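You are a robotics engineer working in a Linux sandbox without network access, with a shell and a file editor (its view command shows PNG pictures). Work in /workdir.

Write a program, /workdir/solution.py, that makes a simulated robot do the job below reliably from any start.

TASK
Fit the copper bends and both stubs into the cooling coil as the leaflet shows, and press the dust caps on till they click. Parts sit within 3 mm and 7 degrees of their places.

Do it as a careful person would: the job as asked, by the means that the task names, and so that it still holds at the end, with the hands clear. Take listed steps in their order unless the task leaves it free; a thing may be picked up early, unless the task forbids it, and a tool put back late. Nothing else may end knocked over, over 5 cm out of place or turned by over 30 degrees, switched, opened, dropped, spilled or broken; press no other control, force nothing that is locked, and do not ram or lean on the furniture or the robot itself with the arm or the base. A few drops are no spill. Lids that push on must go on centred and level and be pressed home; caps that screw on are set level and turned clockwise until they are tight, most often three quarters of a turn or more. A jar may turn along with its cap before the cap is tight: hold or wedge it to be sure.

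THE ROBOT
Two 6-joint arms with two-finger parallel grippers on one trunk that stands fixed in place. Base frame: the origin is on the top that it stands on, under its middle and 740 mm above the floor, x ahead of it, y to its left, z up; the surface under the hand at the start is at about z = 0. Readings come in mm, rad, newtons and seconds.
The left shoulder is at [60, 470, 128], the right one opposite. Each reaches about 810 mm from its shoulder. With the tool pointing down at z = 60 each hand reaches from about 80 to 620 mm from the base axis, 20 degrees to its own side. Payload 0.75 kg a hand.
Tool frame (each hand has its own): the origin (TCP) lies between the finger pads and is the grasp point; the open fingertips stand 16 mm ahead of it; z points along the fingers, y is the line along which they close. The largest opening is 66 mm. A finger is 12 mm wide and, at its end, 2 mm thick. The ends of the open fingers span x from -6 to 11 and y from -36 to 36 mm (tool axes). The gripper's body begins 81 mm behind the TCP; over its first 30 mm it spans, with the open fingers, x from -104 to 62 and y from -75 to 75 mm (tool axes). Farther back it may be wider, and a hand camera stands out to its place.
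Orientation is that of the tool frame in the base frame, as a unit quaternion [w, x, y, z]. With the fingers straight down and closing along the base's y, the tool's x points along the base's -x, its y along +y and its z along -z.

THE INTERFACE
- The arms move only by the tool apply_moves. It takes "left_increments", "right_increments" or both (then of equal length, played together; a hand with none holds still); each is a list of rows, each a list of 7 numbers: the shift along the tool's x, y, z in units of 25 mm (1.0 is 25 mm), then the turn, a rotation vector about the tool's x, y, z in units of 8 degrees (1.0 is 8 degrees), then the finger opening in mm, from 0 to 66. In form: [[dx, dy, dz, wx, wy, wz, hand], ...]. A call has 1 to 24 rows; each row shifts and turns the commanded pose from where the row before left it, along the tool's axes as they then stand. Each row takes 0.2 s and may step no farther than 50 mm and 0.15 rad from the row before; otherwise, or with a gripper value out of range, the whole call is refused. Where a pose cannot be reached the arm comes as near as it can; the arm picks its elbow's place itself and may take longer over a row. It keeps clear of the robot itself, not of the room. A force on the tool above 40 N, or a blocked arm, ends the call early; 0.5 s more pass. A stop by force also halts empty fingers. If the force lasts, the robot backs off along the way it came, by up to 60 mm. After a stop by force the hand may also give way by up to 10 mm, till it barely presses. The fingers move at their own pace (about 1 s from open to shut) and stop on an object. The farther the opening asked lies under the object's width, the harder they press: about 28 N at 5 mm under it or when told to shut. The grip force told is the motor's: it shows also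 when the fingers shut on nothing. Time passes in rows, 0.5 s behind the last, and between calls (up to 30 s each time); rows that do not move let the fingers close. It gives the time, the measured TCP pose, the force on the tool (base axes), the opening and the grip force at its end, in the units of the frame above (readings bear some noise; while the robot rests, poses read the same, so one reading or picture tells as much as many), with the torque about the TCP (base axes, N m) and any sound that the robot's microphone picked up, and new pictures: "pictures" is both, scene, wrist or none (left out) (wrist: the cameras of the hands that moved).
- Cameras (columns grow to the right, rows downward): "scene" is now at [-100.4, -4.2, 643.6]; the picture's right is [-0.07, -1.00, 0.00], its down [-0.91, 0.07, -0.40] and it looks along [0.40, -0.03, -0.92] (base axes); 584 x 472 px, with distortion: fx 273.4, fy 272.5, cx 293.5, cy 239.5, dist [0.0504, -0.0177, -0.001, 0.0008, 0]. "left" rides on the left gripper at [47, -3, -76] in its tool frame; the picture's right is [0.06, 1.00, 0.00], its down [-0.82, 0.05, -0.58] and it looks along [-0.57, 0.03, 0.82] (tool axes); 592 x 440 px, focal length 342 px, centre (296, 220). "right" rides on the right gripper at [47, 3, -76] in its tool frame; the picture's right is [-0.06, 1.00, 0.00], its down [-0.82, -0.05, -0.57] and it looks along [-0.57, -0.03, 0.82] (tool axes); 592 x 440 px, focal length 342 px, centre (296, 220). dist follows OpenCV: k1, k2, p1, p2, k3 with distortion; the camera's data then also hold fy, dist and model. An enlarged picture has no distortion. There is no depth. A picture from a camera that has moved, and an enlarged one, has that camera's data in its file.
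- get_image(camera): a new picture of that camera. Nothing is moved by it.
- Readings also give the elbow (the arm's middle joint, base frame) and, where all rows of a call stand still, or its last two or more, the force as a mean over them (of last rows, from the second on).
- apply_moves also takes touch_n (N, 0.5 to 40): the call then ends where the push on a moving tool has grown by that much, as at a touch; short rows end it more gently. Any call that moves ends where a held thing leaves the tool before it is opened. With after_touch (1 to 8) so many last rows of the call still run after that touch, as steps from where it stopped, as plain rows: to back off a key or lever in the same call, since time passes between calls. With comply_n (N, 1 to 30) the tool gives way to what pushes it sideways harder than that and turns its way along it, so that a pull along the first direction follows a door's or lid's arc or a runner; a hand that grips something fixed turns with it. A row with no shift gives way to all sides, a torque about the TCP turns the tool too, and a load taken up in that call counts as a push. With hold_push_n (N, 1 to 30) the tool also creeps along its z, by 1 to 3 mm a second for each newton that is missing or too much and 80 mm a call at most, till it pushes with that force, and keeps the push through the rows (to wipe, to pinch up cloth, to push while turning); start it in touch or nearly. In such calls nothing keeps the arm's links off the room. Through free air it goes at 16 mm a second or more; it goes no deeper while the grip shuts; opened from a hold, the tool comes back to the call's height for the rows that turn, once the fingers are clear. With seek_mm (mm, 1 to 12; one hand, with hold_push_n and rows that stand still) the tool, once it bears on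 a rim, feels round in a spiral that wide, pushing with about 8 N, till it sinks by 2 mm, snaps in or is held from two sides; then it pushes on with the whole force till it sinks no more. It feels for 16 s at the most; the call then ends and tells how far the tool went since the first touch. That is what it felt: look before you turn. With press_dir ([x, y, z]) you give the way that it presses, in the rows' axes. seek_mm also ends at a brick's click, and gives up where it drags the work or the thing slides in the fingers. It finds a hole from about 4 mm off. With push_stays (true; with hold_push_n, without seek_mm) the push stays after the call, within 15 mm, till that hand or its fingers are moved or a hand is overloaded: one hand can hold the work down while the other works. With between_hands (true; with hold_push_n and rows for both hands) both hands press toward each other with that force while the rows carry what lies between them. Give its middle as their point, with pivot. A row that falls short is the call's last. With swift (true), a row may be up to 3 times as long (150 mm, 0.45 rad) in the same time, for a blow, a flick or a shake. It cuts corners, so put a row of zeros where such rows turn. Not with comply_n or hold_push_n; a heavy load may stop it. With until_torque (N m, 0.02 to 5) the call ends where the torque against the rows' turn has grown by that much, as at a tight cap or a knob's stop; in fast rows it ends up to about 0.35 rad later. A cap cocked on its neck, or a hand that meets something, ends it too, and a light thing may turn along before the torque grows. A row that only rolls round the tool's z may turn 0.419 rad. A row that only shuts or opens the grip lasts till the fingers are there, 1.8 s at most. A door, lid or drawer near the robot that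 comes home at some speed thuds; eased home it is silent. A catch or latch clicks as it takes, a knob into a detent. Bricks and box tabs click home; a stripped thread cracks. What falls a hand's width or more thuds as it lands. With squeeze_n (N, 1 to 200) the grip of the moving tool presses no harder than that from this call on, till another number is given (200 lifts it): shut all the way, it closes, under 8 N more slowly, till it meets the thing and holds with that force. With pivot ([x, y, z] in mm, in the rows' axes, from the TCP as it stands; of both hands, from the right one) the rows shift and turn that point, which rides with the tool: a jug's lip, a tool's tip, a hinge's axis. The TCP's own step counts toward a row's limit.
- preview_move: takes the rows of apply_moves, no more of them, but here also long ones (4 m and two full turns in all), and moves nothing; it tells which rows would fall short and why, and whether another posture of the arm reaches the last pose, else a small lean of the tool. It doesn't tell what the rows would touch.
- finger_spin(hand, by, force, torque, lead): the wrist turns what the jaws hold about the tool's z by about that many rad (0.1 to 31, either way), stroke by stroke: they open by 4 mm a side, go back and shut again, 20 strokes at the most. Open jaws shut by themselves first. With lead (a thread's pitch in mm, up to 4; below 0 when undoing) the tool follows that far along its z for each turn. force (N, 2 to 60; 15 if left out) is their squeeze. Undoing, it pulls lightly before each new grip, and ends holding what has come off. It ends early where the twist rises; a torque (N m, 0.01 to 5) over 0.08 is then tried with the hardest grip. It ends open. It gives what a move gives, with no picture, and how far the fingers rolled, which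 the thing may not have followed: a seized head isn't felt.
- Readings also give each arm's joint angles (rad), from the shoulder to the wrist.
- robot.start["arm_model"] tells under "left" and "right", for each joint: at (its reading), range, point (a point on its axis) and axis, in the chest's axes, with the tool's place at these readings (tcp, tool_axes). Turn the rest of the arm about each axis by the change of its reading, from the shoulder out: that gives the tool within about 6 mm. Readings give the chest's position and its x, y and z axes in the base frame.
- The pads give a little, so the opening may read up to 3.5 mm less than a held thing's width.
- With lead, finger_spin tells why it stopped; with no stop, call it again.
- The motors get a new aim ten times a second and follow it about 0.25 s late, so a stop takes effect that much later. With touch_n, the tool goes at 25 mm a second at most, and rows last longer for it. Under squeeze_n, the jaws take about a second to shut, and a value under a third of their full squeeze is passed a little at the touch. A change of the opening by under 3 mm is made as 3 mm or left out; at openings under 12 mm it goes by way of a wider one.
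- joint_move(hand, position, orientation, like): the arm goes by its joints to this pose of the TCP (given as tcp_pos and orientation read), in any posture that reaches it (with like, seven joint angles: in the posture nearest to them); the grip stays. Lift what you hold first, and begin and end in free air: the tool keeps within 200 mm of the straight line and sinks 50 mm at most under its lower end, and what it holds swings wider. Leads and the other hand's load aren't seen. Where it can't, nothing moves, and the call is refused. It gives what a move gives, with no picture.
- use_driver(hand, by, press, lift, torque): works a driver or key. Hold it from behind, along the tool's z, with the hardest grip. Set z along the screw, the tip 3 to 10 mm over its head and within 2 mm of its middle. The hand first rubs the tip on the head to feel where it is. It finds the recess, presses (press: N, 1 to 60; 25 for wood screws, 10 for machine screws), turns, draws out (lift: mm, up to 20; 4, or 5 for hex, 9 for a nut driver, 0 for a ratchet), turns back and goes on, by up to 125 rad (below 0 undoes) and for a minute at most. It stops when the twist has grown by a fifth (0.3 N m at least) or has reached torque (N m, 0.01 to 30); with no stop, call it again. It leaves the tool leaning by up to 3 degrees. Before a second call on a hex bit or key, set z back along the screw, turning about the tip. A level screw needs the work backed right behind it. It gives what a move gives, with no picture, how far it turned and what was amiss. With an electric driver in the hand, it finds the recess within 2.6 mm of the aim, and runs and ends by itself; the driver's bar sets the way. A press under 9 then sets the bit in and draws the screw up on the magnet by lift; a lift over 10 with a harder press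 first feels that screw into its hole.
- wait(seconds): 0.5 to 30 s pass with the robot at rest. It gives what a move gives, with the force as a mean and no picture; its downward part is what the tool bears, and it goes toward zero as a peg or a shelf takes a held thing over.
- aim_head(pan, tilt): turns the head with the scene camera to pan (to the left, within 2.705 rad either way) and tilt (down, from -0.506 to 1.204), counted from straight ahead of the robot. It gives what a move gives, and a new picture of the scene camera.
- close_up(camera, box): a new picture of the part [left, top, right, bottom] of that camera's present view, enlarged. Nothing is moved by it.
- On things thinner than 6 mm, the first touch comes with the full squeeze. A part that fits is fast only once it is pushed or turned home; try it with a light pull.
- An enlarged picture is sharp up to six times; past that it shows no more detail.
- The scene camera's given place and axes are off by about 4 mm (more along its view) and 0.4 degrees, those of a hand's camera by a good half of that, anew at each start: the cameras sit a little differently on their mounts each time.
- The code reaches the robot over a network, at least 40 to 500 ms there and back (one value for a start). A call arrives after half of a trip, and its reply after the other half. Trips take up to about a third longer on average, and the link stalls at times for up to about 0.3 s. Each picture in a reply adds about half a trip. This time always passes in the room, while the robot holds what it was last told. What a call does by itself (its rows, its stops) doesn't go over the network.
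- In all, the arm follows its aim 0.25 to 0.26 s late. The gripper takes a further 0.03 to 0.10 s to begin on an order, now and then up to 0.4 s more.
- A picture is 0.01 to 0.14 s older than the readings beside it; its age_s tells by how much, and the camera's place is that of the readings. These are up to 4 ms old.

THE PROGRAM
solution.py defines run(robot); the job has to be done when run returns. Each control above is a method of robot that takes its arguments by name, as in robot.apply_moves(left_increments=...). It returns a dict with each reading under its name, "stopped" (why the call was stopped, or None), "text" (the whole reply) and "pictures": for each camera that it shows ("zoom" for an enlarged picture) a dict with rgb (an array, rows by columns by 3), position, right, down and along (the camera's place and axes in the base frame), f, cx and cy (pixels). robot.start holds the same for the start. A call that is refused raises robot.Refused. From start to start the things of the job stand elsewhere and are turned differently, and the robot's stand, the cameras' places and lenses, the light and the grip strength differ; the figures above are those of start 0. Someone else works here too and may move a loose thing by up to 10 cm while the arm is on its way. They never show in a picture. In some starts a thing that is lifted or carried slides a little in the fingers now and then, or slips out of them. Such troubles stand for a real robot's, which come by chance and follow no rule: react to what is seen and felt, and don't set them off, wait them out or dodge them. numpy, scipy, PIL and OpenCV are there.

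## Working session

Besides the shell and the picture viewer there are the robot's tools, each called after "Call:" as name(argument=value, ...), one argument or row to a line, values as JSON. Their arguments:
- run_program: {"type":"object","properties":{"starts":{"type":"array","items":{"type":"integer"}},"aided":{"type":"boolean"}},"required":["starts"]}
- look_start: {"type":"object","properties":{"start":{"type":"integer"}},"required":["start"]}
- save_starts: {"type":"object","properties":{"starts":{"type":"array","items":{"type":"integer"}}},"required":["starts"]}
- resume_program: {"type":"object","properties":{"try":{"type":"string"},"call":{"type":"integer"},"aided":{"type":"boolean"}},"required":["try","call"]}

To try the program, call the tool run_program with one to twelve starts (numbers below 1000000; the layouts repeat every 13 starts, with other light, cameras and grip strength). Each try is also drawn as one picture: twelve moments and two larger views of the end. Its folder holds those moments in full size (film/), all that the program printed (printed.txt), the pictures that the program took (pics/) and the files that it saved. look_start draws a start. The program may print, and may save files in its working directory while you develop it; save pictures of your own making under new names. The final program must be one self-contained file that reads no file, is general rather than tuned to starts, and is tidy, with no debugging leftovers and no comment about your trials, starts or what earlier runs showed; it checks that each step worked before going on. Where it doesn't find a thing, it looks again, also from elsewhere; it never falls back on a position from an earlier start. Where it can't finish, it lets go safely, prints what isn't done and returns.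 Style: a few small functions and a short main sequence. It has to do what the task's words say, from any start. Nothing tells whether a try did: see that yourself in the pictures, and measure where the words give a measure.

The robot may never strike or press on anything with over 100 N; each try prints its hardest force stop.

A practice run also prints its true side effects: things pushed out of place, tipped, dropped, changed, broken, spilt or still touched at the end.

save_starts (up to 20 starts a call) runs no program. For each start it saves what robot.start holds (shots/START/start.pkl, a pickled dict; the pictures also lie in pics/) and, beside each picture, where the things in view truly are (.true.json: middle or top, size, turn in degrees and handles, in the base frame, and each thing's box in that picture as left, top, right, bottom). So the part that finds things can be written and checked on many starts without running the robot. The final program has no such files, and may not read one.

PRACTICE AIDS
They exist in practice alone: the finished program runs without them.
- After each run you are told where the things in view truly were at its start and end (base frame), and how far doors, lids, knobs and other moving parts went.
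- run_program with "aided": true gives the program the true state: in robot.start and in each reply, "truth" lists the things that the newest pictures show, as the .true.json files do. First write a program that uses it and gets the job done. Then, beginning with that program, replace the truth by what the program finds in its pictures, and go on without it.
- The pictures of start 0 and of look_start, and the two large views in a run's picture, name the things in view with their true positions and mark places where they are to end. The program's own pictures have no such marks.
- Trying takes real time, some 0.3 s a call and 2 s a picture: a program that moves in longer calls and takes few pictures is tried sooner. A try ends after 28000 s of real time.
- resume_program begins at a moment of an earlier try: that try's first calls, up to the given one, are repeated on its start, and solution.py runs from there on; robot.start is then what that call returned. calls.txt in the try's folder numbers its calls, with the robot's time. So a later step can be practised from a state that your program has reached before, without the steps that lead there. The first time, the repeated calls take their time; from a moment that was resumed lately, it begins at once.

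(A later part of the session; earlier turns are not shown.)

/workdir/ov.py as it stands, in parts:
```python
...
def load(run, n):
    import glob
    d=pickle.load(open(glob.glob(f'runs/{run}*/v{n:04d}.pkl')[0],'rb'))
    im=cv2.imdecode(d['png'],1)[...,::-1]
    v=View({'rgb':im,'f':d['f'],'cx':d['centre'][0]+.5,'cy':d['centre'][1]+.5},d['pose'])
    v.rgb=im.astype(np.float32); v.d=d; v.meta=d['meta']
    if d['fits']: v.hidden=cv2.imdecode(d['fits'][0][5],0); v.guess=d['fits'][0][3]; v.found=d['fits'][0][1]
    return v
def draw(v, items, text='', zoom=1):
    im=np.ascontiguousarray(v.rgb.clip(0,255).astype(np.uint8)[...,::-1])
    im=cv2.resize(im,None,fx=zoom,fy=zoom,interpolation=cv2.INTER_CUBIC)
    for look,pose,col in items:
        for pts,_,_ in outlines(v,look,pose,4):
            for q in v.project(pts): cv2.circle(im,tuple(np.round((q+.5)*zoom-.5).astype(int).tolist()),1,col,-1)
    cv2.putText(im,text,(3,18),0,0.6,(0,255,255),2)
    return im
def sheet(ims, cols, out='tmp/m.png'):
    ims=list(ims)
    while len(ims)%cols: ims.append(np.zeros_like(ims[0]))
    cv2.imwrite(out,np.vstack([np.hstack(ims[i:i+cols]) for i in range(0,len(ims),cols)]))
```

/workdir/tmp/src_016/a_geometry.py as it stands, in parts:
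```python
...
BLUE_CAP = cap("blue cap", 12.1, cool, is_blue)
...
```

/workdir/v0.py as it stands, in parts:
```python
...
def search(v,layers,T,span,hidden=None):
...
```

```bash
cd /workdir && cat src/e_hand.py
```

```text
# ---------------------------------------------------------------- what one hand can do

HOVER = 40      # how far above a grip or a seat the straight way down begins
GAPE = 20       # how much wider than a part the fingers open


def backed(tool, height):
    """A tool's pose, drawn back along the fingers till it is that much higher."""
    return tool @ frame((0, 0, height / min(tool[2, 2], -0.5)))


class Hand(Arm):
    """An arm that knows the bench."""

    def __init__(self, robot, name, bench):
        super().__init__(robot, name)
        self.bench = bench
        self.home = self.solve(pointing_down((290, 500 * self.side, 300), np.pi))

    # -- getting about

    def climb(self, joints, height):
        """Two stops on the way up to a height: straight up as far as that goes, then by the shoulder."""
        tool = self.tool_at(joints)
        for rise in np.arange(15, height - tool[2, 3] + 15, 15):
            higher = self.solve(raised(tool, rise), 0.05)
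            if higher is None:
                break
            joints = higher
        top = joints.copy()
        while self.tool_at(top)[2, 3] < height and top[1] > joints[1] - 0.6:
            top[1] -= 0.03
        return joints, top

    def leeway(self, stops):
        """By how much a way keeps its distance, which may be less at its ends, and its smallest gap."""
        way = np.vstack([np.linspace(a, b, int(abs(b - a).max() / 0.06) + 2) for a, b in zip(stops, stops[1:])])
        balls = np.array([self.balls(joints, self.opening) for joints in way])
        if self.part:
            load = [moved(self.tool_at(joints) @ self.in_hand, self.part.kind.balls) for joints in way]
            balls = np.hstack([balls, load])
        gaps = np.array([self.bench.clearance(b) for b in balls])
        allowed = [gaps[end] - 3 + 0.2 * norm((balls - balls[end])[..., :2], axis=2).mean(1) for end in (0, -1)]
        return (gaps - np.clip(np.min(allowed, 0), None, 25)).min(), gaps.min()

    def travel(self, goal):
        """Go up, across and down to these joints, by the lowest way that is clear."""
        ways = []
        for height in (0, 130, 180, 210, 240, 280, 330, 400):
            stops = [self.joints, *self.climb(self.joints, height), *self.climb(goal, height)[::-1], goal]
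            ways.append((stops, self.leeway(stops)[0]))
            if ways[-1][1] > 0:
                break
        stops, leeway = best(ways)
        if leeway < -12:
            raise Trouble(f"there is no clear way for the {self.name} arm")
        for leg, (start, stop) in enumerate(zip(stops, stops[1:])):
            if np.allclose(start, stop):
                continue
            if leg in (0, 4):
                self.glide(self.tool_at(stop), 14)
            else:
                self.swing(stop)

    def park(self):
        if self.bench.coil is None:
            self.swing(self.climb(self.joints, 300)[1])
            self.swing(self.home)
        elif abs(self.joints - self.home).max() > 0.1:
            self.travel(self.home)

    # -- looking

    def vantage(self, point, distance, yaw, lean):
        """The joints for looking at a point from well clear of everything, or None."""
        camera = pointing_down(point, yaw, lean) @ frame(turn=twist(self.mount)[3:]) @ frame((0, 0, -distance))
        joints = self.solve(camera @ inv(self.mount))
        return joints if joints is not None and self.bench.clearance(self.balls(joints, 66)) > 45 else None

    def overlook(self, point):
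        """The joints for a clear look down at a point of the bench, or None."""
        for pitch, turn in product((0.5, 0.25, 0), (0, 0.8, -0.8, 1.6, -1.6, 2.4, -2.4)):
            joints = self.vantage(point, 300, bearing(self.shoulder - point) + turn, (0, pitch, 0))
            if joints is not None:
                ray = np.linspace(point, self.camera_at(joints, self.errors)[:3, 3], 30)[2:]
                if self.bench.clearance(np.c_[ray, np.full(len(ray), 12)], self.bench.parts) > 0:
                    return joints
        return None

    def calibrate(self):
        """Look at the coil from many sides, and learn the arm's errors from where it appears."""
        if not self.find_mount():
            print(f"The {self.name} camera's place on the hand is taken as given.")
        tries = np.random.default_rng(0).uniform((-150, 170, -np.pi, -0.3, -0.3), (150, 260, np.pi, 0.3, 0.3), (400, 5))
        stops = (self.vantage(moved(self.bench.coil, (x, 0, SOCKET_TOP)), distance, yaw, (roll, pitch, 0))
                 for x, distance, yaw, roll, pitch in tries)
        stops = sorted(islice((joints for joints in stops if joints is not None), 10), key=lambda joints: joints[5])
        pictures, sightings = [], []
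        for joints in stops:
            self.travel(joints)
            pictures.append((self.joints, self.hide_hand(self.view())))
        for span, turns in ((60, np.linspace(-0.12, 0.12, 7)), (25, (-0.03, 0, 0.03)), (6, [0])):
            sightings = []
            for joints, view in pictures:
                view.pose = self.camera_at(joints, self.errors)
                pivot = frame(view.point_at(view.centre, SOCKET_TOP))
                guesses = [pivot @ spin(turn) @ inv(pivot) @ self.bench.coil for turn in turns]
                seen, support = seek(view, COIL, guesses, span, (20, 20, 20, 0.08, 0.08, 0.08))
                if support > 0.6:
                    sightings.append((joints, self.bench.coil @ inv(seen) @ view.pose))
            agreeing = self.learn_errors(sightings) if sightings else 0
        if agreeing < 6:
            raise Trouble(f"the {self.name} hand does not make out the coil")

    def sight_coil(self, near):
        """The small shift from where the coil is known to be to where this hand sees it."""
        view = self.hide_hand(self.view())
        for part in self.bench.parts:
            view.hide(whole(part.look), part.pose, 5)
        seen, support = fit(view, COIL, self.bench.coil, (2, 2, 2, 0.005, 0.005, 0.005), frame(near), (14, 8, 5, 3, 3))
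        if support < 0.5 and view.project(near)[1] > 0:
            raise Trouble("the sockets are not where they should be")
        return seen @ inv(self.bench.coil) if support > 0.5 else np.eye(4)

    def view_of(self, kind, pose, margin):
        """A close-up of a part with so many mm round it."""
        view = self.view(moved(pose, kind.balls[:, :3]), 12 + margin)
        view.hide(fingers(FINGER_HULL, self.opening), self.tool)
        return view

    def sight(self, part, within):
        """Bring a resting part's pose up to date."""
        view = self.view_of(part.kind, part.pose, within)
        guesses = [frame(part.pose[:3, 3], (0, 0, turn)) @ frame(-part.pose[:3, 3]) @ part.pose
                   for turn in (0, -0.35, 0.35)]
        span = within * view.scale(part.pose[:3, 3])
        pose, support = seek(view, part.look, guesses, span, (5, 5, 1.5, 0.003, 0.003, 0.2))
        if support < 0.65:
            raise Trouble(f"the {part.kind.name} is not where it was")
        part.pose = pose

    def inspect(self):
        """See how the part sits in the fingers."""
        if self.opening < 5:
            self.part = None
            raise Trouble("the part is not in the fingers")
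        kind, tool, before = self.part.kind, self.tool, self.tool @ self.in_hand
        view = self.view_of(kind, before, 8)

        def refined(guess):
            return fit(view, kind.look, before, (1, 0.3, 1, 0.005, 0.02, 0.01), tool, (8, 5, 3, 3), guess)

        slips = [tool @ frame((0, 0, drop), (0, tilt, 0)) @ self.in_hand
                 for drop in (0, 3, -3) for tilt in (0, 0.1, -0.1, 0.2, -0.2, 0.35, -0.35)]
        slid = [slide(view, kind.look, slip, 4 * view.scale(tool[:3, 3])) for slip in slips]
        pose, support = best([refined(before), refined(slid[0][0])])
        slipped, more_support = refined(best(slid)[0])
        if more_support > support + 0.05:
            pose, support = slipped, more_support
        if support < 0.4:
            raise Trouble(f"the {kind.name} is askew in the fingers")
        self.in_hand = inv(tool) @ pose

    # -- choosing a grip

    def effort(self, tool, opening, ignore, spare):
        """How awkward it is to come down to a pose; infinite where it can't be done."""
        stops = []
        for pose in (tool, raised(tool, HOVER), backed(tool, HOVER), raised(tool, HOVER / 2)):
            stops.append(self.solve(pose, spare))
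            if stops[-1] is None:
                return np.inf
        gap = self.bench.clearance(np.vstack([self.balls(joints, opening) for joints in stops]), ignore)
        return 20 / gap + 0.05 * stops[0][5] ** 2 + 2 * max(0, 1.1 - stops[0][2]) if gap > 1 else np.inf

    def easiest(self, kind, pose, hold, opening, ignore=(), spare=0.12):
        """Of the turns that leave a part as it is, the one that is easiest with this hold, and its effort."""
        return min(((turn, self.effort(pose @ turn @ hold, opening, ignore, spare)) for turn in kind.spins),
                   key=lambda choice: choice[1])

    def plan(self, part, seat):
        """The best way to take a part to a seat, as (effort, grip), or (inf, None)."""
        lowest, chosen = np.inf, None
        for grip in sorted(part.kind.grips, key=lambda grip: grip.cost):
            if grip.cost + 1.5 > lowest:
                break
            opening = min(66, grip.width + GAPE)
            turn, effort = self.easiest(part.kind, part.pose, grip.tool, opening, [part])
            if grip.cost + effort < lowest:
                effort += grip.cost + self.easiest(part.kind, seat, grip.tool, opening, [part])[1]
                if effort < lowest:
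                    lowest, chosen = effort, Grip(turn @ grip.tool, grip.width, grip.cost)
        return lowest, chosen

    # -- handling

    def pick(self, part, grip):
        hold = grip.tool
        self.travel(self.solve(backed(part.pose @ hold, HOVER)))
        self.set_opening(grip.width + GAPE)
        for within, height, tolerance in ((14, 20, 3), (4, 0, 3), (2, 0, 0.7)):
            before = part.pose
            self.sight(part, within)
            if part.kind.is_round:
                hold = spin(-twist(inv(before) @ part.pose)[5]) @ hold
            self.settle(backed(part.pose @ hold, height), tolerance)
        self.in_hand = frame((inv(self.tool) @ part.pose @ hold)[:3, 3] * (1, 0, 1)) @ inv(hold)
        self.set_opening(0)
        if not -4.5 < self.opening - grip.width < 2:
            raise Trouble(f"the fingers did not close on the {part.kind.name}")
        self.part = part
        self.bench.parts.remove(part)
        gripped = self.tool
        self.glide(raised(gripped, 14), 1.5)
        self.glide(raised(gripped, HOVER), 6)
        self.inspect()

    def carry(self, pose):
        """Bring the part over a pose; returns the turn of it that was chosen."""
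        turn, effort = self.easiest(self.part.kind, pose, inv(self.in_hand), self.opening + GAPE / 2, spare=0.04)
        if effort == np.inf:
            raise Trouble(f"the {self.part.kind.name} can't be put there as it is held")
        self.travel(self.solve(raised(pose @ turn, HOVER) @ inv(self.in_hand), 0))
        return turn

    def hold_at(self, pose, within):
        self.settle(pose @ inv(self.in_hand), within, self.in_hand[:3, 3])

    def height_over(self, pose):
        return (self.tool @ self.in_hand - pose)[2, 3]

    def sight_fitted(self, part):
        """Where this hand sees a fitted part, and where that part's seat."""
        seat = self.sight_coil(part.pose[:3, 3]) @ part.pose
        view = self.hide_hand(self.view_of(part.kind, seat, 8))
        if part.kind.is_cap:
            guesses, slack = [slide(view, part.look, seat, 10 * view.scale(seat[:3, 3]))[0]], (3, 3, 2, 0.04, 0.04, 0.01)
        else:
            turns = (0, -0.35, 0.35) if part.kind is INLET else [0]
            guesses = [raised(seat, height) @ spin(turn) for height in (0, 3, 6, 10) for turn in turns]
            slack = (0.4, 0.4, 4, 0.03, 0.03, 0.3 if part.kind.is_round else 0.01)
        seen, support = best(fit(view, part.look, seat, slack, start=guess) for guess in guesses)
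        if support < 0.5:
            raise Trouble(f"the {part.kind.name} is not in its place")
        return seen, seat

    def sight_seat(self, seat):
        """Where this hand sees the seat: in the sockets, or for a cap on its stub."""
        if not self.part.kind.is_cap:
            return self.sight_coil(seat[:3, 3]) @ seat
        stub = min(self.bench.parts, key=lambda part: norm((part.pose - seat)[:2, 3]))
        return frame((self.sight_fitted(stub)[0] @ inv(stub.pose) @ seat - seat)[:3, 3]) @ seat

    def lower(self, target, depth):
        """Lower the part in short steps, so that it never presses hard. Tells whether it has gone well in."""
        self.dip(self.height_over(target) - depth + 4)
        for _ in range(4):
            height = self.height_over(target)
            if height < 1:
                break
            self.glide(raised(target, max(height - 6, -2)) @ inv(self.in_hand), 1.2, free=False)
            if self.height_over(target) > height - 1:
                break
        self.relax()
        return self.height_over(target) < depth - 5.5

    def insert(self, seat):
        part = self.part
        depth = CAP_DEPTH if part.kind.is_cap else SOCKET_TOP - SOCKET_FLOOR
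        seat = seat @ self.carry(seat)
        for offset in (0, 0, 1.5, -1.5):
            for height, tolerance in ((8, 3), (3, 0.5)):
                self.inspect()
                target = frame(self.tool[:3, 0] * (offset, offset, 0)) @ self.sight_seat(seat)
                self.hold_at(raised(target, depth + height), tolerance)
            self.clicked = False
            if self.lower(target, depth):
                self.let_go(seat)
                return self.press_home(part)
            self.glide(raised(self.tool, depth + 10 - self.height_over(target)), 2)
        raise Trouble(f"the {part.kind.name} does not go in")

    def press_home(self, part):
        """See that a part is in its place. Till it is, and till a cap has clicked, press on it."""
        for most in (30, 36, 0) if part.kind.is_cap else (9, 15, 0):
            top, place = (moved(pose, (0, 0, part.kind.height)) for pose in self.sight_fitted(part))
            if norm(top - place) < 2.5 and (self.clicked or not part.kind.is_cap or not most):
                part.fitted = True
                return
            if most:
                self.press(top, place, most)
                part.fitted = part.kind.is_cap and self.clicked
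        raise Trouble(f"the {part.kind.name} does not go home")

    def press(self, top, place, most):
        """Set the shut fingertips on a part's top, and press it to its place."""
        above, opening = self.tool, self.opening
        tip = (3.7 - 5 * np.clip(20 * above[2, 0], -1, 1), 0, 15.4)
        touching, home = (frame(point - moved(above, tip)) @ above for point in (top, place))
        self.set_opening(0)
        self.settle(raised(touching, 4), 0.8, tip)
        self.glide(raised(touching, -3), 1.2, free=False)
        self.push(home, tip, most)
        self.glide(above)
        self.set_opening(opening)

    def set_down(self, spot):
        spot = spot @ self.carry(spot)
        with suppress(Trouble):
            self.inspect()
        if self.part is None:
            raise Trouble("the part has slipped out of the fingers")
        self.hold_at(raised(spot, 4), 1.5)
        self.dip(self.height_over(spot) + 3)
        self.relax()
        self.let_go(frame((self.tool @ self.in_hand - spot)[:3, 3] * (1, 1, 0)) @ spot)

    def let_go(self, pose):
        self.set_opening(self.opening + GAPE)
        self.part.pose = pose
        self.bench.parts.append(self.part)
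        self.part = None
        self.glide(backed(self.tool, HOVER - 5), 5)
```

```bash
cd /workdir && cat src/f_job.py; cat dev.py x_full.py; cat ed.py ov.py lg.sh sm.py
```

```text
# ---------------------------------------------------------------- the job

class Job:
    def __init__(self, robot):
        self.robot, self.bench = robot, Bench()
        self.hands = [Hand(robot, name, self.bench) for name in ("left", "right")]
        self.is_calibrated = False

    def use(self, hand):
        """Only one hand is over the bench at a time."""
        for other in self.hands:
            if other is not hand:
                other.park()
        return hand

    def clear_hands(self):
        """Stand whatever is held on the bench, and park both hands."""
        for hand in self.hands:
            for spot in self.free_spots([hand]) if hand.part else []:
                with suppress(Trouble):
                    if hand.part:
                        hand.set_down(spot)
            if hand.asked_opening == 0 and not hand.part:
                hand.set_opening(hand.opening + GAPE)
            hand.park()

    def take_stock(self, pan):
        """Find everything. The arms' calibration counts once the coil has stood still through it."""
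        self.clear_hands()
        self.bench.survey(plan_view(self.robot, pan))
        if not self.is_calibrated:
            coil = self.bench.coil
            for hand in self.hands:
                self.use(hand).calibrate()
            self.clear_hands()
            self.bench.survey(plan_view(self.robot, pan))
            if self.bench.coil is not coil:
                raise Trouble("the coil has been moved")
            self.is_calibrated = True
        self.look_around()

    def look_around(self):
        """Search with the hands for what the head doesn't see, first behind the coil."""
        coil = self.bench.coil
        behind = moved(coil, grid((0, 140, -140), [100 * np.sign(coil[0, 1])], [0]))
        for point in [*behind, *grid((120, 330, 520), (-330, -110, 110, 330), [0])]:
            if not self.bench.missing():
                return
            for hand in sorted(self.hands, key=lambda hand: norm(hand.shoulder - point)):
                joints = hand.overlook(point)
                if joints is not None:
                    self.use(hand).travel(joints)
                    hand.set_opening(66)
                    self.bench.spot(hand.hide_hand(hand.view().balanced()))
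                    break

    def candidates(self, kind, seat):
        """The loose parts of a kind; first the one that lies among them as this seat among the open ones."""
        parts = sorted((part for part in self.bench.parts if part.kind is kind and not part.fitted),
                       key=lambda part: (inv(self.bench.coil) @ part.pose)[0, 3])
        rank = sum(other is kind and (inv(seat) @ pose)[0, 3] < -1 for other, pose in self.bench.open_steps())
        return sorted(parts, key=lambda part: abs(parts.index(part) - rank))

    def free_spots(self, hands):
        """Clear places on the bench, the best for these hands first."""
        def fault(point):
            gap = self.bench.clearance(np.array([(*point[:2], z, 0) for z in (20, 60, 100)]))
            return max(abs(norm((point - hand.shoulder)[:2]) - 350) for hand in hands) + 4000 / max(gap - 15, 1)

        spots = []
        for point in sorted(grid(range(60, 460, 20), range(-300, 301, 20), [0]), key=fault):
            if len(spots) < 6 and all(norm(point - spot) > 50 for spot in spots):
                spots.append(point)
        return [frame(spot) for spot in spots]

    def ways(self, part, seat):
        """Ways to go on with a part, as (effort, hand, grip, spot): straight to its seat, or to a spot on the bench."""
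        direct = [(effort, hand, grip, None) for hand in self.hands for effort, grip in [hand.plan(part, seat)]]
        yield from direct
        if min(way[0] for way in direct) > 4.5:
            for giver, taker in product(self.hands, repeat=2):
                for spot in self.free_spots([giver, taker]):
                    effort, grip = giver.plan(part, spot)
                    if grip:
                        yield 0.6 * (effort + taker.plan(Part(part.kind, spot), seat)[0]) + 1, giver, grip, spot

    def advance(self, kind, seat):
        """Fit a part, or else stand it where a hand can take it on more easily. Tells whether it is fitted."""
        for part in self.candidates(kind, seat):
            effort, hand, grip, spot = min(self.ways(part, seat), key=lambda way: way[0])
            if effort < np.inf:
                self.use(hand).pick(part, grip)
                if spot is None:
                    hand.insert(seat)
                else:
                    hand.set_down(spot)
                return spot is None
        raise Trouble(f"no {kind.name} is found within reach")

    def fit_all(self):
        for kind, seat in self.bench.open_steps():
            if not any(self.advance(kind, seat) for _ in range(4)):
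                raise Trouble(f"the {kind.name} can't be brought to its place")


def run(robot):
    job, setbacks = Job(robot), Counter()
    while job.bench.steps_done() < len(STEPS) and setbacks[job.bench.steps_done()] < 7:
        try:
            job.take_stock(pan=0.0 if job.bench.coil is not None else 0.4 * np.sin(2 * setbacks[0]))
            job.fit_all()
        except (Trouble, robot.Refused) as trouble:
            print(f"Looking again, because {trouble}.")
            setbacks[job.bench.steps_done()] += 1
    with suppress(Trouble, robot.Refused):
        job.clear_hands()
    left = [kind.name for kind, _ in STEPS[job.bench.steps_done():]]
    print("Not fitted: " + ", ".join(left) if left else "All parts are fitted.")

# ======== development hooks (not part of the final program)
import pickle as _pk, time as _tm, traceback as _tb
np.set_printoptions(precision=2, suppress=True, linewidth=200)
_LOG = open('log.txt', 'w'); _VIEWS = []; _CALLS = []; _DEPTH = [0]
def L(*a):
    print('  ' * _DEPTH[0] + '[%d]' % len(_CALLS), *a, file=_LOG, flush=True)
def tw(p):
    t = twist(p); return np.r_[t[:3], np.degrees(t[3:])]
class _Proxy:
    def __init__(s, r): s._r = r; s.start = r.start; s.Refused = r.Refused; s.last = r.start
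    def __getattr__(s, n):
        def f(**k):
            r = getattr(s._r, n)(**k)
            _CALLS.append((n, k, {a: ({c: {x: y for x, y in p.items() if x != 'rgb'} for c, p in b.items()} if a == 'pictures' else b) for a, b in r.items()}))
            if 'left_tcp_pos' in r: s.last = r
            if r.get('truth'): s.truth = r['truth']
            if r.get('stopped'): L('STOPPED', r['stopped'])
            for line in r.get('text', '').splitlines():
                if any(w in line.lower() for w in ('heard', 'short')): L('TEXT', line[:200])
            return r
        return f
_fit = fit
def fit(view, look, pose, *a, **k):
    r = _fit(view, look, pose, *a, **k)
    if hasattr(view, 'fits'):
        key = sum(len(s) for s, _ in look)
        if key not in view.fits or view.fits[key][2] <= r[1] or look is COIL: view.fits[key] = (look, r[0], r[1], pose, view.pose, view.hidden.copy())
    return r
_view = Arm.view
def _v(s, *a, **k):
    v = _view(s, *a, **k); v.fits = {}; v.no = len(_CALLS); v.meta = dict(arm=s.name, tool=s.tool, joints=s.joints, opening=s.opening, in_hand=s.in_hand if s.part else None)
    _VIEWS.append(v)
    if len(_VIEWS) > 14: _flush(_VIEWS.pop(0))
    return v
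Arm.view = _v
def _flush(v):
    im = np.ascontiguousarray(v.rgb.clip(0, 255).astype(np.uint8)[..., ::-1]); raw = cv2.imencode('.png', im)[1]; y = 18; out = []
    for look, pose, sup, guess, vp, hid in v.fits.values():
        v.pose = vp; v.hidden = hid; out.append((look, pose, sup, guess, vp, cv2.imencode('.png', hid)[1]))
        for p, col in ((guess, (255, 0, 255)), (pose, (0, 255, 0))):
            for pts, _, _ in outlines(v, look, p, 4 if p is pose else 9):
                for q in v.project(pts): cv2.circle(im, tuple(np.round(q).astype(int).tolist()), 1, col, -1)
        cv2.putText(im, '%.2f' % sup, (60, y), 0, 0.6, (0, 255, 255), 2); y += 20
    cv2.putText(im, str(v.no), (3, 18), 0, 0.6, (0, 255, 255), 2)
    cv2.imwrite('v%04d.jpg' % v.no, im)
    _pk.dump(dict(png=raw, f=v.f, centre=v.centre, pose=v.pose, fits=[(next((n for n in ('COIL',) if l is COIL), None) or [(s, t.__name__) for s, t in l], *r) for l, *r in out], meta=v.meta), open('v%04d.pkl' % v.no, 'wb'))
def _wrap(cls, name, show=None, before=None):
    if not hasattr(cls, name): return
    o = getattr(cls, name)
    def f(s, *a, **k):
        b = before(s, *a, **k) if before else None
        _DEPTH[0] += 1
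        try: r = o(s, *a, **k)
        except Exception as e:
            _DEPTH[0] -= 1; _PUSH.clear(); _LOW.clear(); L(name, 'RAISED', repr(e)); raise
        _DEPTH[0] -= 1
        if show: L(name, *show(s, r, b, *a, **k))
        return r
    setattr(cls, name, f)
_sup = lambda: ' '.join('%.2f' % f[2] for f in _VIEWS[-1].fits.values())
_wrap(Arm, 'learn_errors', lambda s, r, b, sg: (s.name, r, 'of', len(sg), 'off', np.degrees(s.errors[:9]), 'base', s.errors[9:12], 'rms', np.sqrt(np.mean([tw(inv(s.camera_at(j, s.errors) @ frame((0, 0, 150))) @ c @ frame((0, 0, 150))) ** 2 for j, c in sg], 0))))
_wrap(Arm, 'settle', lambda s, r, b, tool, within, point=(0, 0, 0): (len(_CALLS) - b, 'calls, miss', moved(s.tool, point) - moved(tool, point), tw(inv(tool) @ s.tool)[3:]), lambda s, *a, **k: len(_CALLS))
_wrap(Arm, 'set_opening', lambda s, r, b, o: (round(o, 1), '->', s.opening))
_wrap(Hand, 'travel', lambda s, r, b, g: (s.name, len(_CALLS) - b, 'calls, to', s.tool[:3, 3].round(), 'miss', s.tool[:3, 3] - s.tool_at(g)[:3, 3], 'q', g), lambda s, *a: len(_CALLS))
_wrap(Hand, 'sight', lambda s, r, b, part, *a, **k: (part.kind.name, _sup(), 'at', part.pose[:3, 3], 'moved', part.pose[:3, 3] - b[:3, 3], tw(inv(b) @ part.pose)[3:]), lambda s, part, *a, **k: part.pose)
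_wrap(Hand, 'inspect', lambda s, r, b, *a, **k: (_sup(), 'change', tw(s.in_hand @ inv(b)), 'opening', s.opening), lambda s, *a, **k: s.in_hand)
_wrap(Hand, 'sight_coil', lambda s, r, b, near, *a: (_sup(), moved(r, near) - near, tw(r)[3:]))
_wrap(Hand, 'pick', None, lambda s, part, grip: L('PICK', s.name, part.kind.name, part.pose[:3, 3].round(), 'up %.1f cost %.1f' % (part.pose[2, 2], grip.cost), 'width', grip.width, 'cpu %.0f' % _tm.process_time()))
_wrap(Bench, 'spot', lambda s, r, b, v: ('coil', tw(s.coil), [(p.kind.name[:6], *p.pose[:3, 3].round().astype(int).tolist()) for p in s.parts if not p.fitted], 'missing', [k.name for k in s.missing()]))
_TG = [None]
def _st(s): return (tw(inv(_TG[0]) @ s.tool @ s.in_hand), 'F', s.robot.last[s.name + '_force'], s.opening) if _TG[0] is not None else ()
def _tgt(s, r, b, seat): _TG[0] = r; return (_sup(), (r - seat)[:3, 3])
_wrap(Hand, 'sight_seat', _tgt)
_wrap(Hand, 'set_down', None, lambda s, spot: _TG.__setitem__(0, spot))
_wrap(Arm, 'dip', lambda s, r, b, d: _st(s))
_play = Arm.play
def _pl(s, aims):
    _play(s, aims)
    if _PUSH: L('  push', moved(s.tool, _PUSH[1]) - moved(*_PUSH), 'F', s.robot.last[s.name + '_force'])
    if _LOW: L('  low', *_st(s))
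Arm.play = _pl; _PUSH = []; _LOW = []
_wrap(Arm, 'push', lambda s, r, b, *a: (_PUSH.clear(), s.clicked), lambda s, t, p, m: _PUSH.extend([t, p]))
_wrap(Hand, 'lower', lambda s, r, b, *a: (_LOW.clear(), r)[1:], lambda s, *a: _LOW.append(1))
def _truth(s, pose):
    T = getattr(s.robot, '__dict__', {}).get('truth')
    if T: t = min(T, key=lambda t: norm(np.array(t['centre']) - pose[:3, 3] - (0, 0, 15))); return [t[k] for k in ('name', 'centre', 'yaw', 'tilt', 'foot_top_z')]
_wrap(Hand, 'sight_fitted', lambda s, r, b, part: (part.kind.name, _sup(), tw(inv(r[1]) @ r[0]), _truth(s, part.pose)))
_wrap(Hand, 'press_home', lambda s, r, b, part: ('=====', part.kind.name, _truth(s, part.pose)))
def dev(main):
    def run(robot):
        try: main(_Proxy(robot))
        except Exception: L(_tb.format_exc()); raise
        finally:
            while _VIEWS: _flush(_VIEWS.pop(0))
            _pk.dump((_CALLS, {k: v for k, v in robot.start.items() if k != 'pictures'}), open('calls.pkl', 'wb'))
    return run
run = dev(run)
def sub(path, old, new, n=1):
    s=open(path).read(); assert s.count(old)==n, (path, old, s.count(old))
    open(path,'w').write(s.replace(old,new))
def between(path, a, b, new):
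    s=open(path).read(); assert s.count(a)==1,(a,s.count(a)); i=s.index(a); j=s.index(b,i+1) if b else len(s)
    open(path,'w').write(s[:i]+new+s[j:])
A,B,C,D,E,F=['src/%s.py'%n for n in 'a_geometry b_vision c_arm d_bench e_hand f_job'.split()]
"""offline helpers for saved views"""
import pickle, cv2, numpy as np, importlib
import sol
from sol import *
np.set_printoptions(precision=2, suppress=True, linewidth=200)
def tw(p):
    t = twist(p); return np.r_[t[:3], np.degrees(t[3:])]
def load(run, n):
    import glob
    d=pickle.load(open(glob.glob(f'runs/{run}*/v{n:04d}.pkl')[0],'rb'))
    im=cv2.imdecode(d['png'],1)[...,::-1]
    v=View({'rgb':im,'f':d['f'],'cx':d['centre'][0]+.5,'cy':d['centre'][1]+.5},d['pose'])
    v.rgb=im.astype(np.float32); v.d=d; v.meta=d['meta']
    if d['fits']: v.hidden=cv2.imdecode(d['fits'][0][5],0); v.guess=d['fits'][0][3]; v.found=d['fits'][0][1]
    return v
def draw(v, items, text='', zoom=1):
    im=np.ascontiguousarray(v.rgb.clip(0,255).astype(np.uint8)[...,::-1])
    im=cv2.resize(im,None,fx=zoom,fy=zoom,interpolation=cv2.INTER_CUBIC)
    for look,pose,col in items:
        for pts,_,_ in outlines(v,look,pose,4):
            for q in v.project(pts): cv2.circle(im,tuple(np.round((q+.5)*zoom-.5).astype(int).tolist()),1,col,-1)
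    cv2.putText(im,text,(3,18),0,0.6,(0,255,255),2)
    return im
def sheet(ims, cols, out='tmp/m.png'):
    ims=list(ims)
    while len(ims)%cols: ims.append(np.zeros_like(ims[0]))
    cv2.imwrite(out,np.vstack([np.hstack(ims[i:i+cols]) for i in range(0,len(ims),cols)]))
#!/bin/sh
# lg.sh run_prefix from to [pattern]
awk -v a=$2 -v b=$3 '{match($0,/\[[0-9]+\]/); n=substr($0,RSTART+1,RLENGTH-2)+0; if(n>=a&&n<=b)print}' runs/$1/log.txt | grep -E "${4:-.}" | sed -E 's/ +/ /g; s/\[ /[/g; s/ \]/]/g' | cut -c1-170
"""summary of runs: sm.py prefix"""
import sys,glob,re,numpy as np
num=lambda s:[float(x) for x in re.findall(r'-?\d+\.?\d*(?:e[-+]\d+)?',s)]
for d in sorted(glob.glob(f'runs/{sys.argv[1]}*')):
    try: L=open(d+'/log.txt').read().splitlines()
    except OSError: print(d,open(d+'/printed.txt').read()); continue
    mins={}; ev=[]
    for l in L:
        m=re.match(r'\s*\[(\d+)\]\s+(\w+) (.*)',l)
        if not m: continue
        n,k,r=int(m[1]),m[2],m[3]
        if 'RAISED' in r:
            e='%d %s'%(n,r.split('(',1)[1][1:46])
            if e not in ev: ev.append(e)
            continue
        if k in('sight','inspect','sight_coil','sight_fitted'):
            v=num(r); mins[k]=min(mins.get(k,(9,0)),(v[0],n))
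            if k=='inspect' and (np.linalg.norm(v[1:4])>1.8 or abs(v[5])>2.2): ev.append('%d slid%s'%(n,np.round(v[1:7],1).tolist()))
            if k=='sight' and np.linalg.norm(v[4:7])>6: ev.append('%d moved%s'%(n,np.round(v[4:7]).tolist()))
            if k=='sight_coil' and np.linalg.norm(v[1:4])>2: ev.append('%d coil%s'%(n,np.round(v[1:4],1).tolist()))
        if k=='lower' and 'False' in r: ev.append('%d stuck'%n)
        if k in('TEXT','STOPPED'): ev.append('%d %s'%(n,r.replace('heard: ','')[:40]))
    print(d[5:],' '.join('%s %.2f@%d'%(k[-4:],*v) for k,v in mins.items()),'|','; '.join(ev[:14]),'|',open(d+'/printed.txt').read().strip().splitlines()[-1][:40])
```

```bash
cd /workdir && python3 sm.py 016; cat bias.py; grep -n "PICK.*blue cap" runs/016_start27/log.txt runs/016_start28/log.txt
```

```text
016_start26 ight 0.85@400 pect 0.61@128 coil 0.82@136 tted 0.90@395 | 517 snap; 568 snap; 568 row 1 steps farther than a row can; nothing m; 598 the outlet stub is not in its place') | Not fitted: blue cap
016_start27 ight 0.83@383 pect 0.83@402 coil 0.60@298 tted 0.85@547 | 128 slid[1.9, 0.1, 0.1, 0.2, 2.9, -0.5]; 435 slid[0.7, 0.1, 1.6, 0.1, 2.8, -0.4]; 464 snap; 530 stuck; 543 stuck; 570 snap | All parts are fitted.
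016_start28 ight 0.92@310 pect 0.70@240 coil 0.82@179 tted 0.87@540 | 236 slid[0.7, 0.4, 2.3, 0.3, -0.6, -0.0]; 536 snap; 596 slid[0.8, -0.0, 2.0, -0.1, -1.6, 0.1]; 607 stuck; 632 snap | All parts are fitted.
016_start29 ight 0.86@370 pect 0.79@243 coil 0.80@140 tted 0.89@222 | 173 slid[-0.8, 0.0, -0.1, -0.1, 2.2, -0.0]; 246 slid[-0.3, -0.1, 1.8, -0.2, 0.0, 0.1]; 279 slid[-0.4, 0.0, 2.6, -0.1, 1.1, 0.2]; 383 slid[1.1, 0.1, 1.5, -0.1, 0.1, 0.0]; 515 snap; 568 slid[0.7, 0.0, -0.1, -0.0, 2.8, 0.0]; 595 snap | All parts are fitted.
016_start30 ight 0.87@419 pect 0.80@472 coil 0.82@142 tted 0.91@521 | 528 snap; 584 snap | All parts are fitted.
016_start31 ight 0.89@350 pect 0.75@206 coil 0.82@130 tted 0.89@389 | 466 snap; 521 slid[2.0, 0.1, -0.7, -0.0, 0.0, 0.1]; 546 snap | All parts are fitted.
import sys,glob,re
from ov import *
NM={'red cap':('red dust cap',8.5),'blue cap':('blue dust cap',8.5),'inlet stub':('inlet stub',36),'outlet stub':('wide outlet stub',31),'narrow bend':('narrow coil bend',26.7),'wide bend':('wide coil bend',29.1)}
tot={}
for d in sorted(glob.glob(f'runs/{sys.argv[1]}*')):
    C,S=pickle.load(open(d+'/calls.pkl','rb')); res={}
    ct=[t for t in S['truth'] if 'cooling' in t['name']][0]
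    true_coil=frame((*ct['centre'][:2],0),(0,0,np.radians(ct['yaw'])))
    for l in open(d+'/log.txt'):
        m=re.match(r'\s*\[(\d+)\]\s+(\w+) (.*)',l)
        if not m: continue
        n=int(m[1])
        if m[2]=='PICK': kind=' '.join(m[3].split()[1:3]); arm=m[3][0]
        if m[2]=='sight_seat' and 'RAISED' not in l:
            v=pickle.load(open(d+'/v%04d.pkl'%n,'rb')); T=v['meta']['tool']; est=moved(T@v['meta']['in_hand'],(0,0,NM[kind][1]))
            tr=[np.array(t['centre']) for t in C[n-1][2]['truth'] if t['name']==NM[kind][0]]
            if not tr: continue
            tr=min(tr,key=lambda t:norm(t-est))
            if 'cap' in kind:
                row=(RED_ROW if 'red' in kind else BLUE_ROW)[0]; h=72 if 'red' in kind else 62
                e=(est-moved(v['fits'][0][1],(0,0,h)))-(tr-moved(true_coil,row+(0,0,112+h)))
            else: e=moved(true_coil@inv(v['fits'][0][1]),est)-tr
            e=e@spin(bearing(T[:,0]))[:3,:3]
            res.setdefault(kind[:4]+arm,[]).append(e); tot.setdefault(kind,[]).append(e)
    print(d[-7:],' '.join('%s%s'%(k,np.round(np.mean(e,0),1).tolist()) for k,e in res.items()).replace(', ',','))
for k,e in tot.items(): print(k,len(e),np.mean(e,0),np.std(e,0))
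runs/016_start27/log.txt:362:[469] PICK left blue cap [209. 394.  -0.] up 1.0 cost 0.8 width 24.2 cpu 100
runs/016_start27/log.txt:379:[494] PICK right blue cap [379.   1.   0.] up 1.0 cost 0.0 width 24.2 cpu 103
runs/016_start28/log.txt:383:[541] PICK right blue cap [ 162. -318.   -0.] up 1.0 cost 0.8 width 24.2 cpu 101
runs/016_start28/log.txt:400:[570] PICK left blue cap [  59. -100.    0.] up 1.0 cost 0.0 width 24.2 cpu 105
```

```bash
cd /workdir && ./lg.sh 016_start27 505 580; ./lg.sh 016_start28 590 625
```

```text
 [512] settle 9 calls, miss [-0.65 0.25 -0.59] [-0.42 -0.35 0.12]
 [513] set_opening 0 -> 23.8
 [516] inspect 0.91 change [0.02 0.06 -0.8 0.23 -0.24 -0.15] opening 23.8
[518] travel right 2 calls, to [198. -148. 224.] miss [2.49 1.28 4.88] q [1.13 -0.16 1.79 0.06 1.29 0.03]
[519] inspect 0.85 change [0.07 0. -0.13 -0.03 0.14 -0.01] opening 23.8
 [520] sight_coil 0.87 [0.2 0.24 0.52] [0.05 -0.01 0.02]
 [521] sight_fitted outlet stub 0.94 [-0.3 -0.41 -0.52 0.44 -0.05 -1.37] ['wide outlet stub', [205.0, -147.0, 143.0], 58.0, 0, [112.0, 174.0]]
[521] sight_seat 0.94 [-0.6 0.54 0.]
[522] settle 1 calls, miss [-0.21 0.16 4.31] [-0.06 -0.75 -0.31]
[523] inspect 0.89 change [0.04 -0. -0.05 -0.01 0.07 -0.03] opening 23.8
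 [524] sight_coil 0.88 [0.07 0.12 0.75] [0.02 -0.03 0.01]
 [525] sight_fitted outlet stub 0.93 [-0.11 -0.47 0.08 0.44 0.11 1.39] ['wide outlet stub', [205.0, -147.0, 143.0], 58.0, 0, [112.0, 174.0]]
[525] sight_seat 0.93 [-0.81 0.11 0.83]
[527] settle 2 calls, miss [-0.35 0.17 1.64] [-0.16 -0.5 -0.26]
 [528] low [0.38 -0.06 10.48 0.44 0.42 0.11] F [-1.9, -5.0, 2.2] 23.8
 [528] dip [0.38 -0.06 10.48 0.44 0.42 0.11] F [-1.9, -5.0, 2.2] 23.8
 [529] low [0.52 -0.1 10.93 -0.47 -0.71 -0.02] F [2.3, 4.6, 5.1] 23.8
 [530] low [0.42 0.29 10.41 -0.36 -0.74 -0.06] F [0.4, 1.3, -1.0] 23.8
[530] lower False
[532] inspect 0.89 change [-0.02 -0. 0. -0.01 0.05 0.01] opening 23.8
 [533] sight_coil 0.87 [-0.18 -0.3 0.41] [0.02 0.05 -0.02]
 [534] sight_fitted outlet stub 0.92 [-0.14 -0.31 0.12 0.52 0.12 2.27] ['wide outlet stub', [205.0, -147.0, 143.0], 58.0, 0, [112.0, 174.0]]
[534] sight_seat 0.92 [-0.91 -0.29 0.53]
[535] settle 1 calls, miss [0.92 0.31 0.82] [0.13 0.01 -0.03]
[536] inspect 0.89 change [0. -0. 0.01 -0.01 -0.03 0.01] opening 23.8
 [537] sight_coil 0.89 [0.06 -0.25 0.32] [-0.01 -0.02 -0.06]
 [538] sight_fitted outlet stub 0.90 [-0.11 -0.35 0.15 0.41 0.14 7.27] ['wide outlet stub', [205.0, -147.0, 143.0], 58.0, 0, [112.0, 174.0]]
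[538] sight_seat 0.90 [-0.65 -0.27 0.47]
[540] settle 2 calls, miss [0.51 0.27 0.59] [-0.21 -0.22 0.11]
 [541] low [1.8 -1.39 11.22 0.57 0.13 -0.08] F [-2.6, -4.4, 4.4] 23.8
 [541] dip [1.8 -1.39 11.22 0.57 0.13 -0.08] F [-2.6, -4.4, 4.4] 23.8
 [542] low [1.16 -0.12 11. -0.46 -0.54 0.07] F [4.3, 5.9, 6.3] 23.8
 [543] low [1.13 0.14 10.88 -0.37 -0.59 0.02] F [-0.1, 1.0, -0.2] 23.8
[543] lower False
[545] inspect 0.89 change [-0.19 -0.02 0. -0.02 0.76 0.11] opening 23.8
 [546] sight_coil 0.87 [-0.04 -0.27 0.54] [0.01 0. 0.04]
 [547] sight_fitted outlet stub 0.85 [-0. -0.15 0.6 0.61 0.19 5.56] ['wide outlet stub', [205.0, -147.0, 143.0], 58.0, 0, [112.0, 174.0]]
[547] sight_seat 0.85 [-0.71 -0.47 1.14]
[548] settle 1 calls, miss [-0.15 0.63 0.47] [-0.14 -0.22 0.13]
[549] inspect 0.90 change [-0.02 -0.01 0.05 -0. 0.01 0.16] opening 23.8
 [550] sight_coil 0.91 [0.03 -0.04 0.76] [0.04 0.01 0.01]
 [551] sight_fitted outlet stub 0.91 [-0.32 -0.09 -0.1 0.4 0.28 4.45] ['wide outlet stub', [205.0, -147.0, 143.0], 58.0, 0, [112.0, 174.0]]
[551] sight_seat 0.91 [-0.4 -0.01 0.66]
[554] settle 3 calls, miss [-0.12 0.63 0.01] [-0.06 -0.1 -0.4]
 [555] low [-0.38 0.39 6.37 0.92 1.16 0.38] F [-2.8, -4.3, -1.3] 23.8
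 [555] dip [-0.38 0.39 6.37 0.92 1.16 0.38] F [-2.8, -4.3, -1.3] 23.8
 [556] low [-0.41 1.51 2.32 0.09 -0.15 0.23] F [3.8, 7.1, 1.9] 23.8
 [557] low [0.29 0.21 1.45 -0.25 -0.58 -0.07] F [0.2, 1.8, 9.1] 23.8
 [558] low [0.26 0.4 1.75 -0.22 -0.55 -0.05] F [1.9, 3.5, 1.5] 23.8
[558] lower True
[559] set_opening 43.8 -> 43.7
 [561] sight_coil 0.74 [0.01 -0.11 0.47] [-0.01 -0.05 -0.04]
 [562] sight_fitted blue cap 0.94 [0.23 0.56 1.2 -0.58 -0.1 -0.05] ['blue dust cap', [205.0, -147.0, 172.0], 57.0, 0, [163.0, 180.0]]
 [563] set_opening 0 -> 0.0
 [566] settle 3 calls, miss [0.31 0.47 -1.19] [-0.22 -0.08 0.01]
 [568] push [-2.09 -1.08 1.3] F [-1.8, -2.0, 6.9]
 [569] push [-0.15 -0.53 1.22] F [0.8, -0.8, 12.8]
 [570] TEXT heard: snap
 [570] push [-0.47 -0.23 0.28] F [-2.2, -0.7, 17.4]
 [570] push None True
 [572] set_opening 43.7 -> 43.2
 [573] sight_coil 0.76 [0.26 -0. 0.51] [0.06 -0.04 -0.08]
 [574] sight_fitted blue cap 0.94 [-0.33 0.67 0.03 -0.61 -0.12 -0.08] ['blue dust cap', [205.0, -148.0, 171.0], 57.0, 0, [162.0, 179.0]]
[574] press_home ===== blue cap ['blue dust cap', [205.0, -148.0, 171.0], 57.0, 0, [162.0, 179.0]]
[576] travel right 2 calls, to [278. -506. 297.] miss [0.73 0.59 -3.26] q [-0.13 -0.39 1.72 0. 1.81 -0.13]
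 [590] set_opening 0 -> 23.7
 [593] inspect 0.91 change [0.41 0.25 -0.29 0.1 -0.86 -0.11] opening 23.7
[595] travel left 2 calls, to [249. 197. 227.] miss [3.14 -4.34 8.5] q [1.02 -0.24 1.87 -0.03 1.28 0.14]
[596] inspect 0.93 change [0.79 -0.03 2.01 -0.09 -1.61 0.11] opening 23.4
 [597] sight_coil 0.90 [0.1 -0.44 -0.49] [-0. -0.02 0.01]
 [598] sight_fitted outlet stub 0.98 [0.12 0.18 -0.07 -0.04 0.12 1.33] ['wide outlet stub', [245.0, 198.0, 143.0], 16.0, 0, [112.0, 174.0]]
[598] sight_seat 0.98 [0.23 -0.17 -0.57]
[599] settle 1 calls, miss [2.26 1.33 -0.15] [-0. 0.19 -0.46]
[600] inspect 0.90 change [-0.3 0.01 0.77 -0.02 0.41 0.02] opening 23.4
 [601] sight_coil 0.95 [0.33 -0.39 -0.53] [-0.13 0.12 0.01]
 [602] sight_fitted outlet stub 0.95 [0.2 -0. 0.09 -0.51 -0.21 0.62] ['wide outlet stub', [245.0, 198.0, 143.0], 16.0, 0, [112.0, 174.0]]
[602] sight_seat 0.95 [0.33 0.16 -0.44]
[604] settle 2 calls, miss [-0.13 -0.02 0.54] [0.03 0.09 0.09]
 [605] low [0.15 1.87 11.43 -0.46 -0.03 -0.23] F [-0.6, 2.4, 7.1] 23.4
 [605] dip [0.15 1.87 11.43 -0.46 -0.03 -0.23] F [-0.6, 2.4, 7.1] 23.4
 [606] low [0.1 0.95 10.74 0.7 0.13 -0.23] F [2.0, -4.4, 6.6] 23.4
 [607] low [-0.33 -0.87 8.87 0.3 0.28 -0.27] F [-0.3, 2.3, -2.3] 23.4
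[607] lower False
[609] inspect 0.92 change [-0.06 0.01 0.13 -0.05 0.06 -0.01] opening 23.4
 [610] sight_coil 0.94 [-0.21 0.35 -1.02] [-0.07 0.04 0.08]
 [611] sight_fitted outlet stub 0.95 [-0.02 0.07 0.78 -0.02 0.07 0.2] ['wide outlet stub', [245.0, 197.0, 143.0], 16.0, 0, [112.0, 174.0]]
[611] sight_seat 0.95 [-0.15 0.51 -0.25]
[612] settle 1 calls, miss [-0.62 -0.74 -0.65] [0.14 0.21 0.34]
[613] inspect 0.91 change [-0.03 -0.01 0.06 -0.02 -0.03 0.03] opening 23.4
 [614] sight_coil 0.95 [0.07 0.06 -0.58] [-0.11 0.09 -0.06]
 [615] sight_fitted outlet stub 0.92 [0.07 -0.23 0.57 -0.37 -0.23 1.45] ['wide outlet stub', [245.0, 197.0, 143.0], 16.0, 0, [112.0, 174.0]]
[615] sight_seat 0.92 [0. 0.2 -0.01]
[618] settle 3 calls, miss [-0.03 -0.16 -1.26] [-0.11 -0.02 0.09]
 [619] low [-0.15 -0.13 6.68 -1.57 0.17 -0.1] F [-0.9, 4.8, -1.8] 23.4
 [619] dip [-0.15 -0.13 6.68 -1.57 0.17 -0.1] F [-0.9, 4.8, -1.8] 23.4
 [620] low [-0. -0.32 2.03 0.01 0.02 -0.1] F [2.7, -6.8, 1.4] 23.4
 [621] low [-0.26 1.02 0.71 0.38 -0.02 -0.08] F [0.9, -0.7, 9.0] 23.4
 [622] low [-0.19 0.72 0.9 0.32 -0.03 -0.08] F [-1.1, 0.4, -0.2] 23.4
[622] lower True
[623] set_opening 43.4 -> 43.5
 [625] sight_coil 0.92 [0.21 -0.02 -0.45] [-0.04 0.06 0.1]
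```

```bash
cd /workdir && cat > t20.py <<'E'
from ov import *
ims=[]
for run,n in (('016_start27',523),('016_start28',613),('016_start30',570),('016_start29',572)):
    import glob,re
    L=[l for l in open(glob.glob(f'runs/{run}')[0]+'/log.txt') if 'inspect' in l]
    n=int(re.search(r'\[(\d+)\]',L[-1])[1])
    v=load(run,n)
    ims.append(draw(v,[(BLUE_CAP.look,v.found,(0,255,0))],run+' %d'%n))
sheet(ims,2)
E
python3 t20.py
```

```text
(no output)
```

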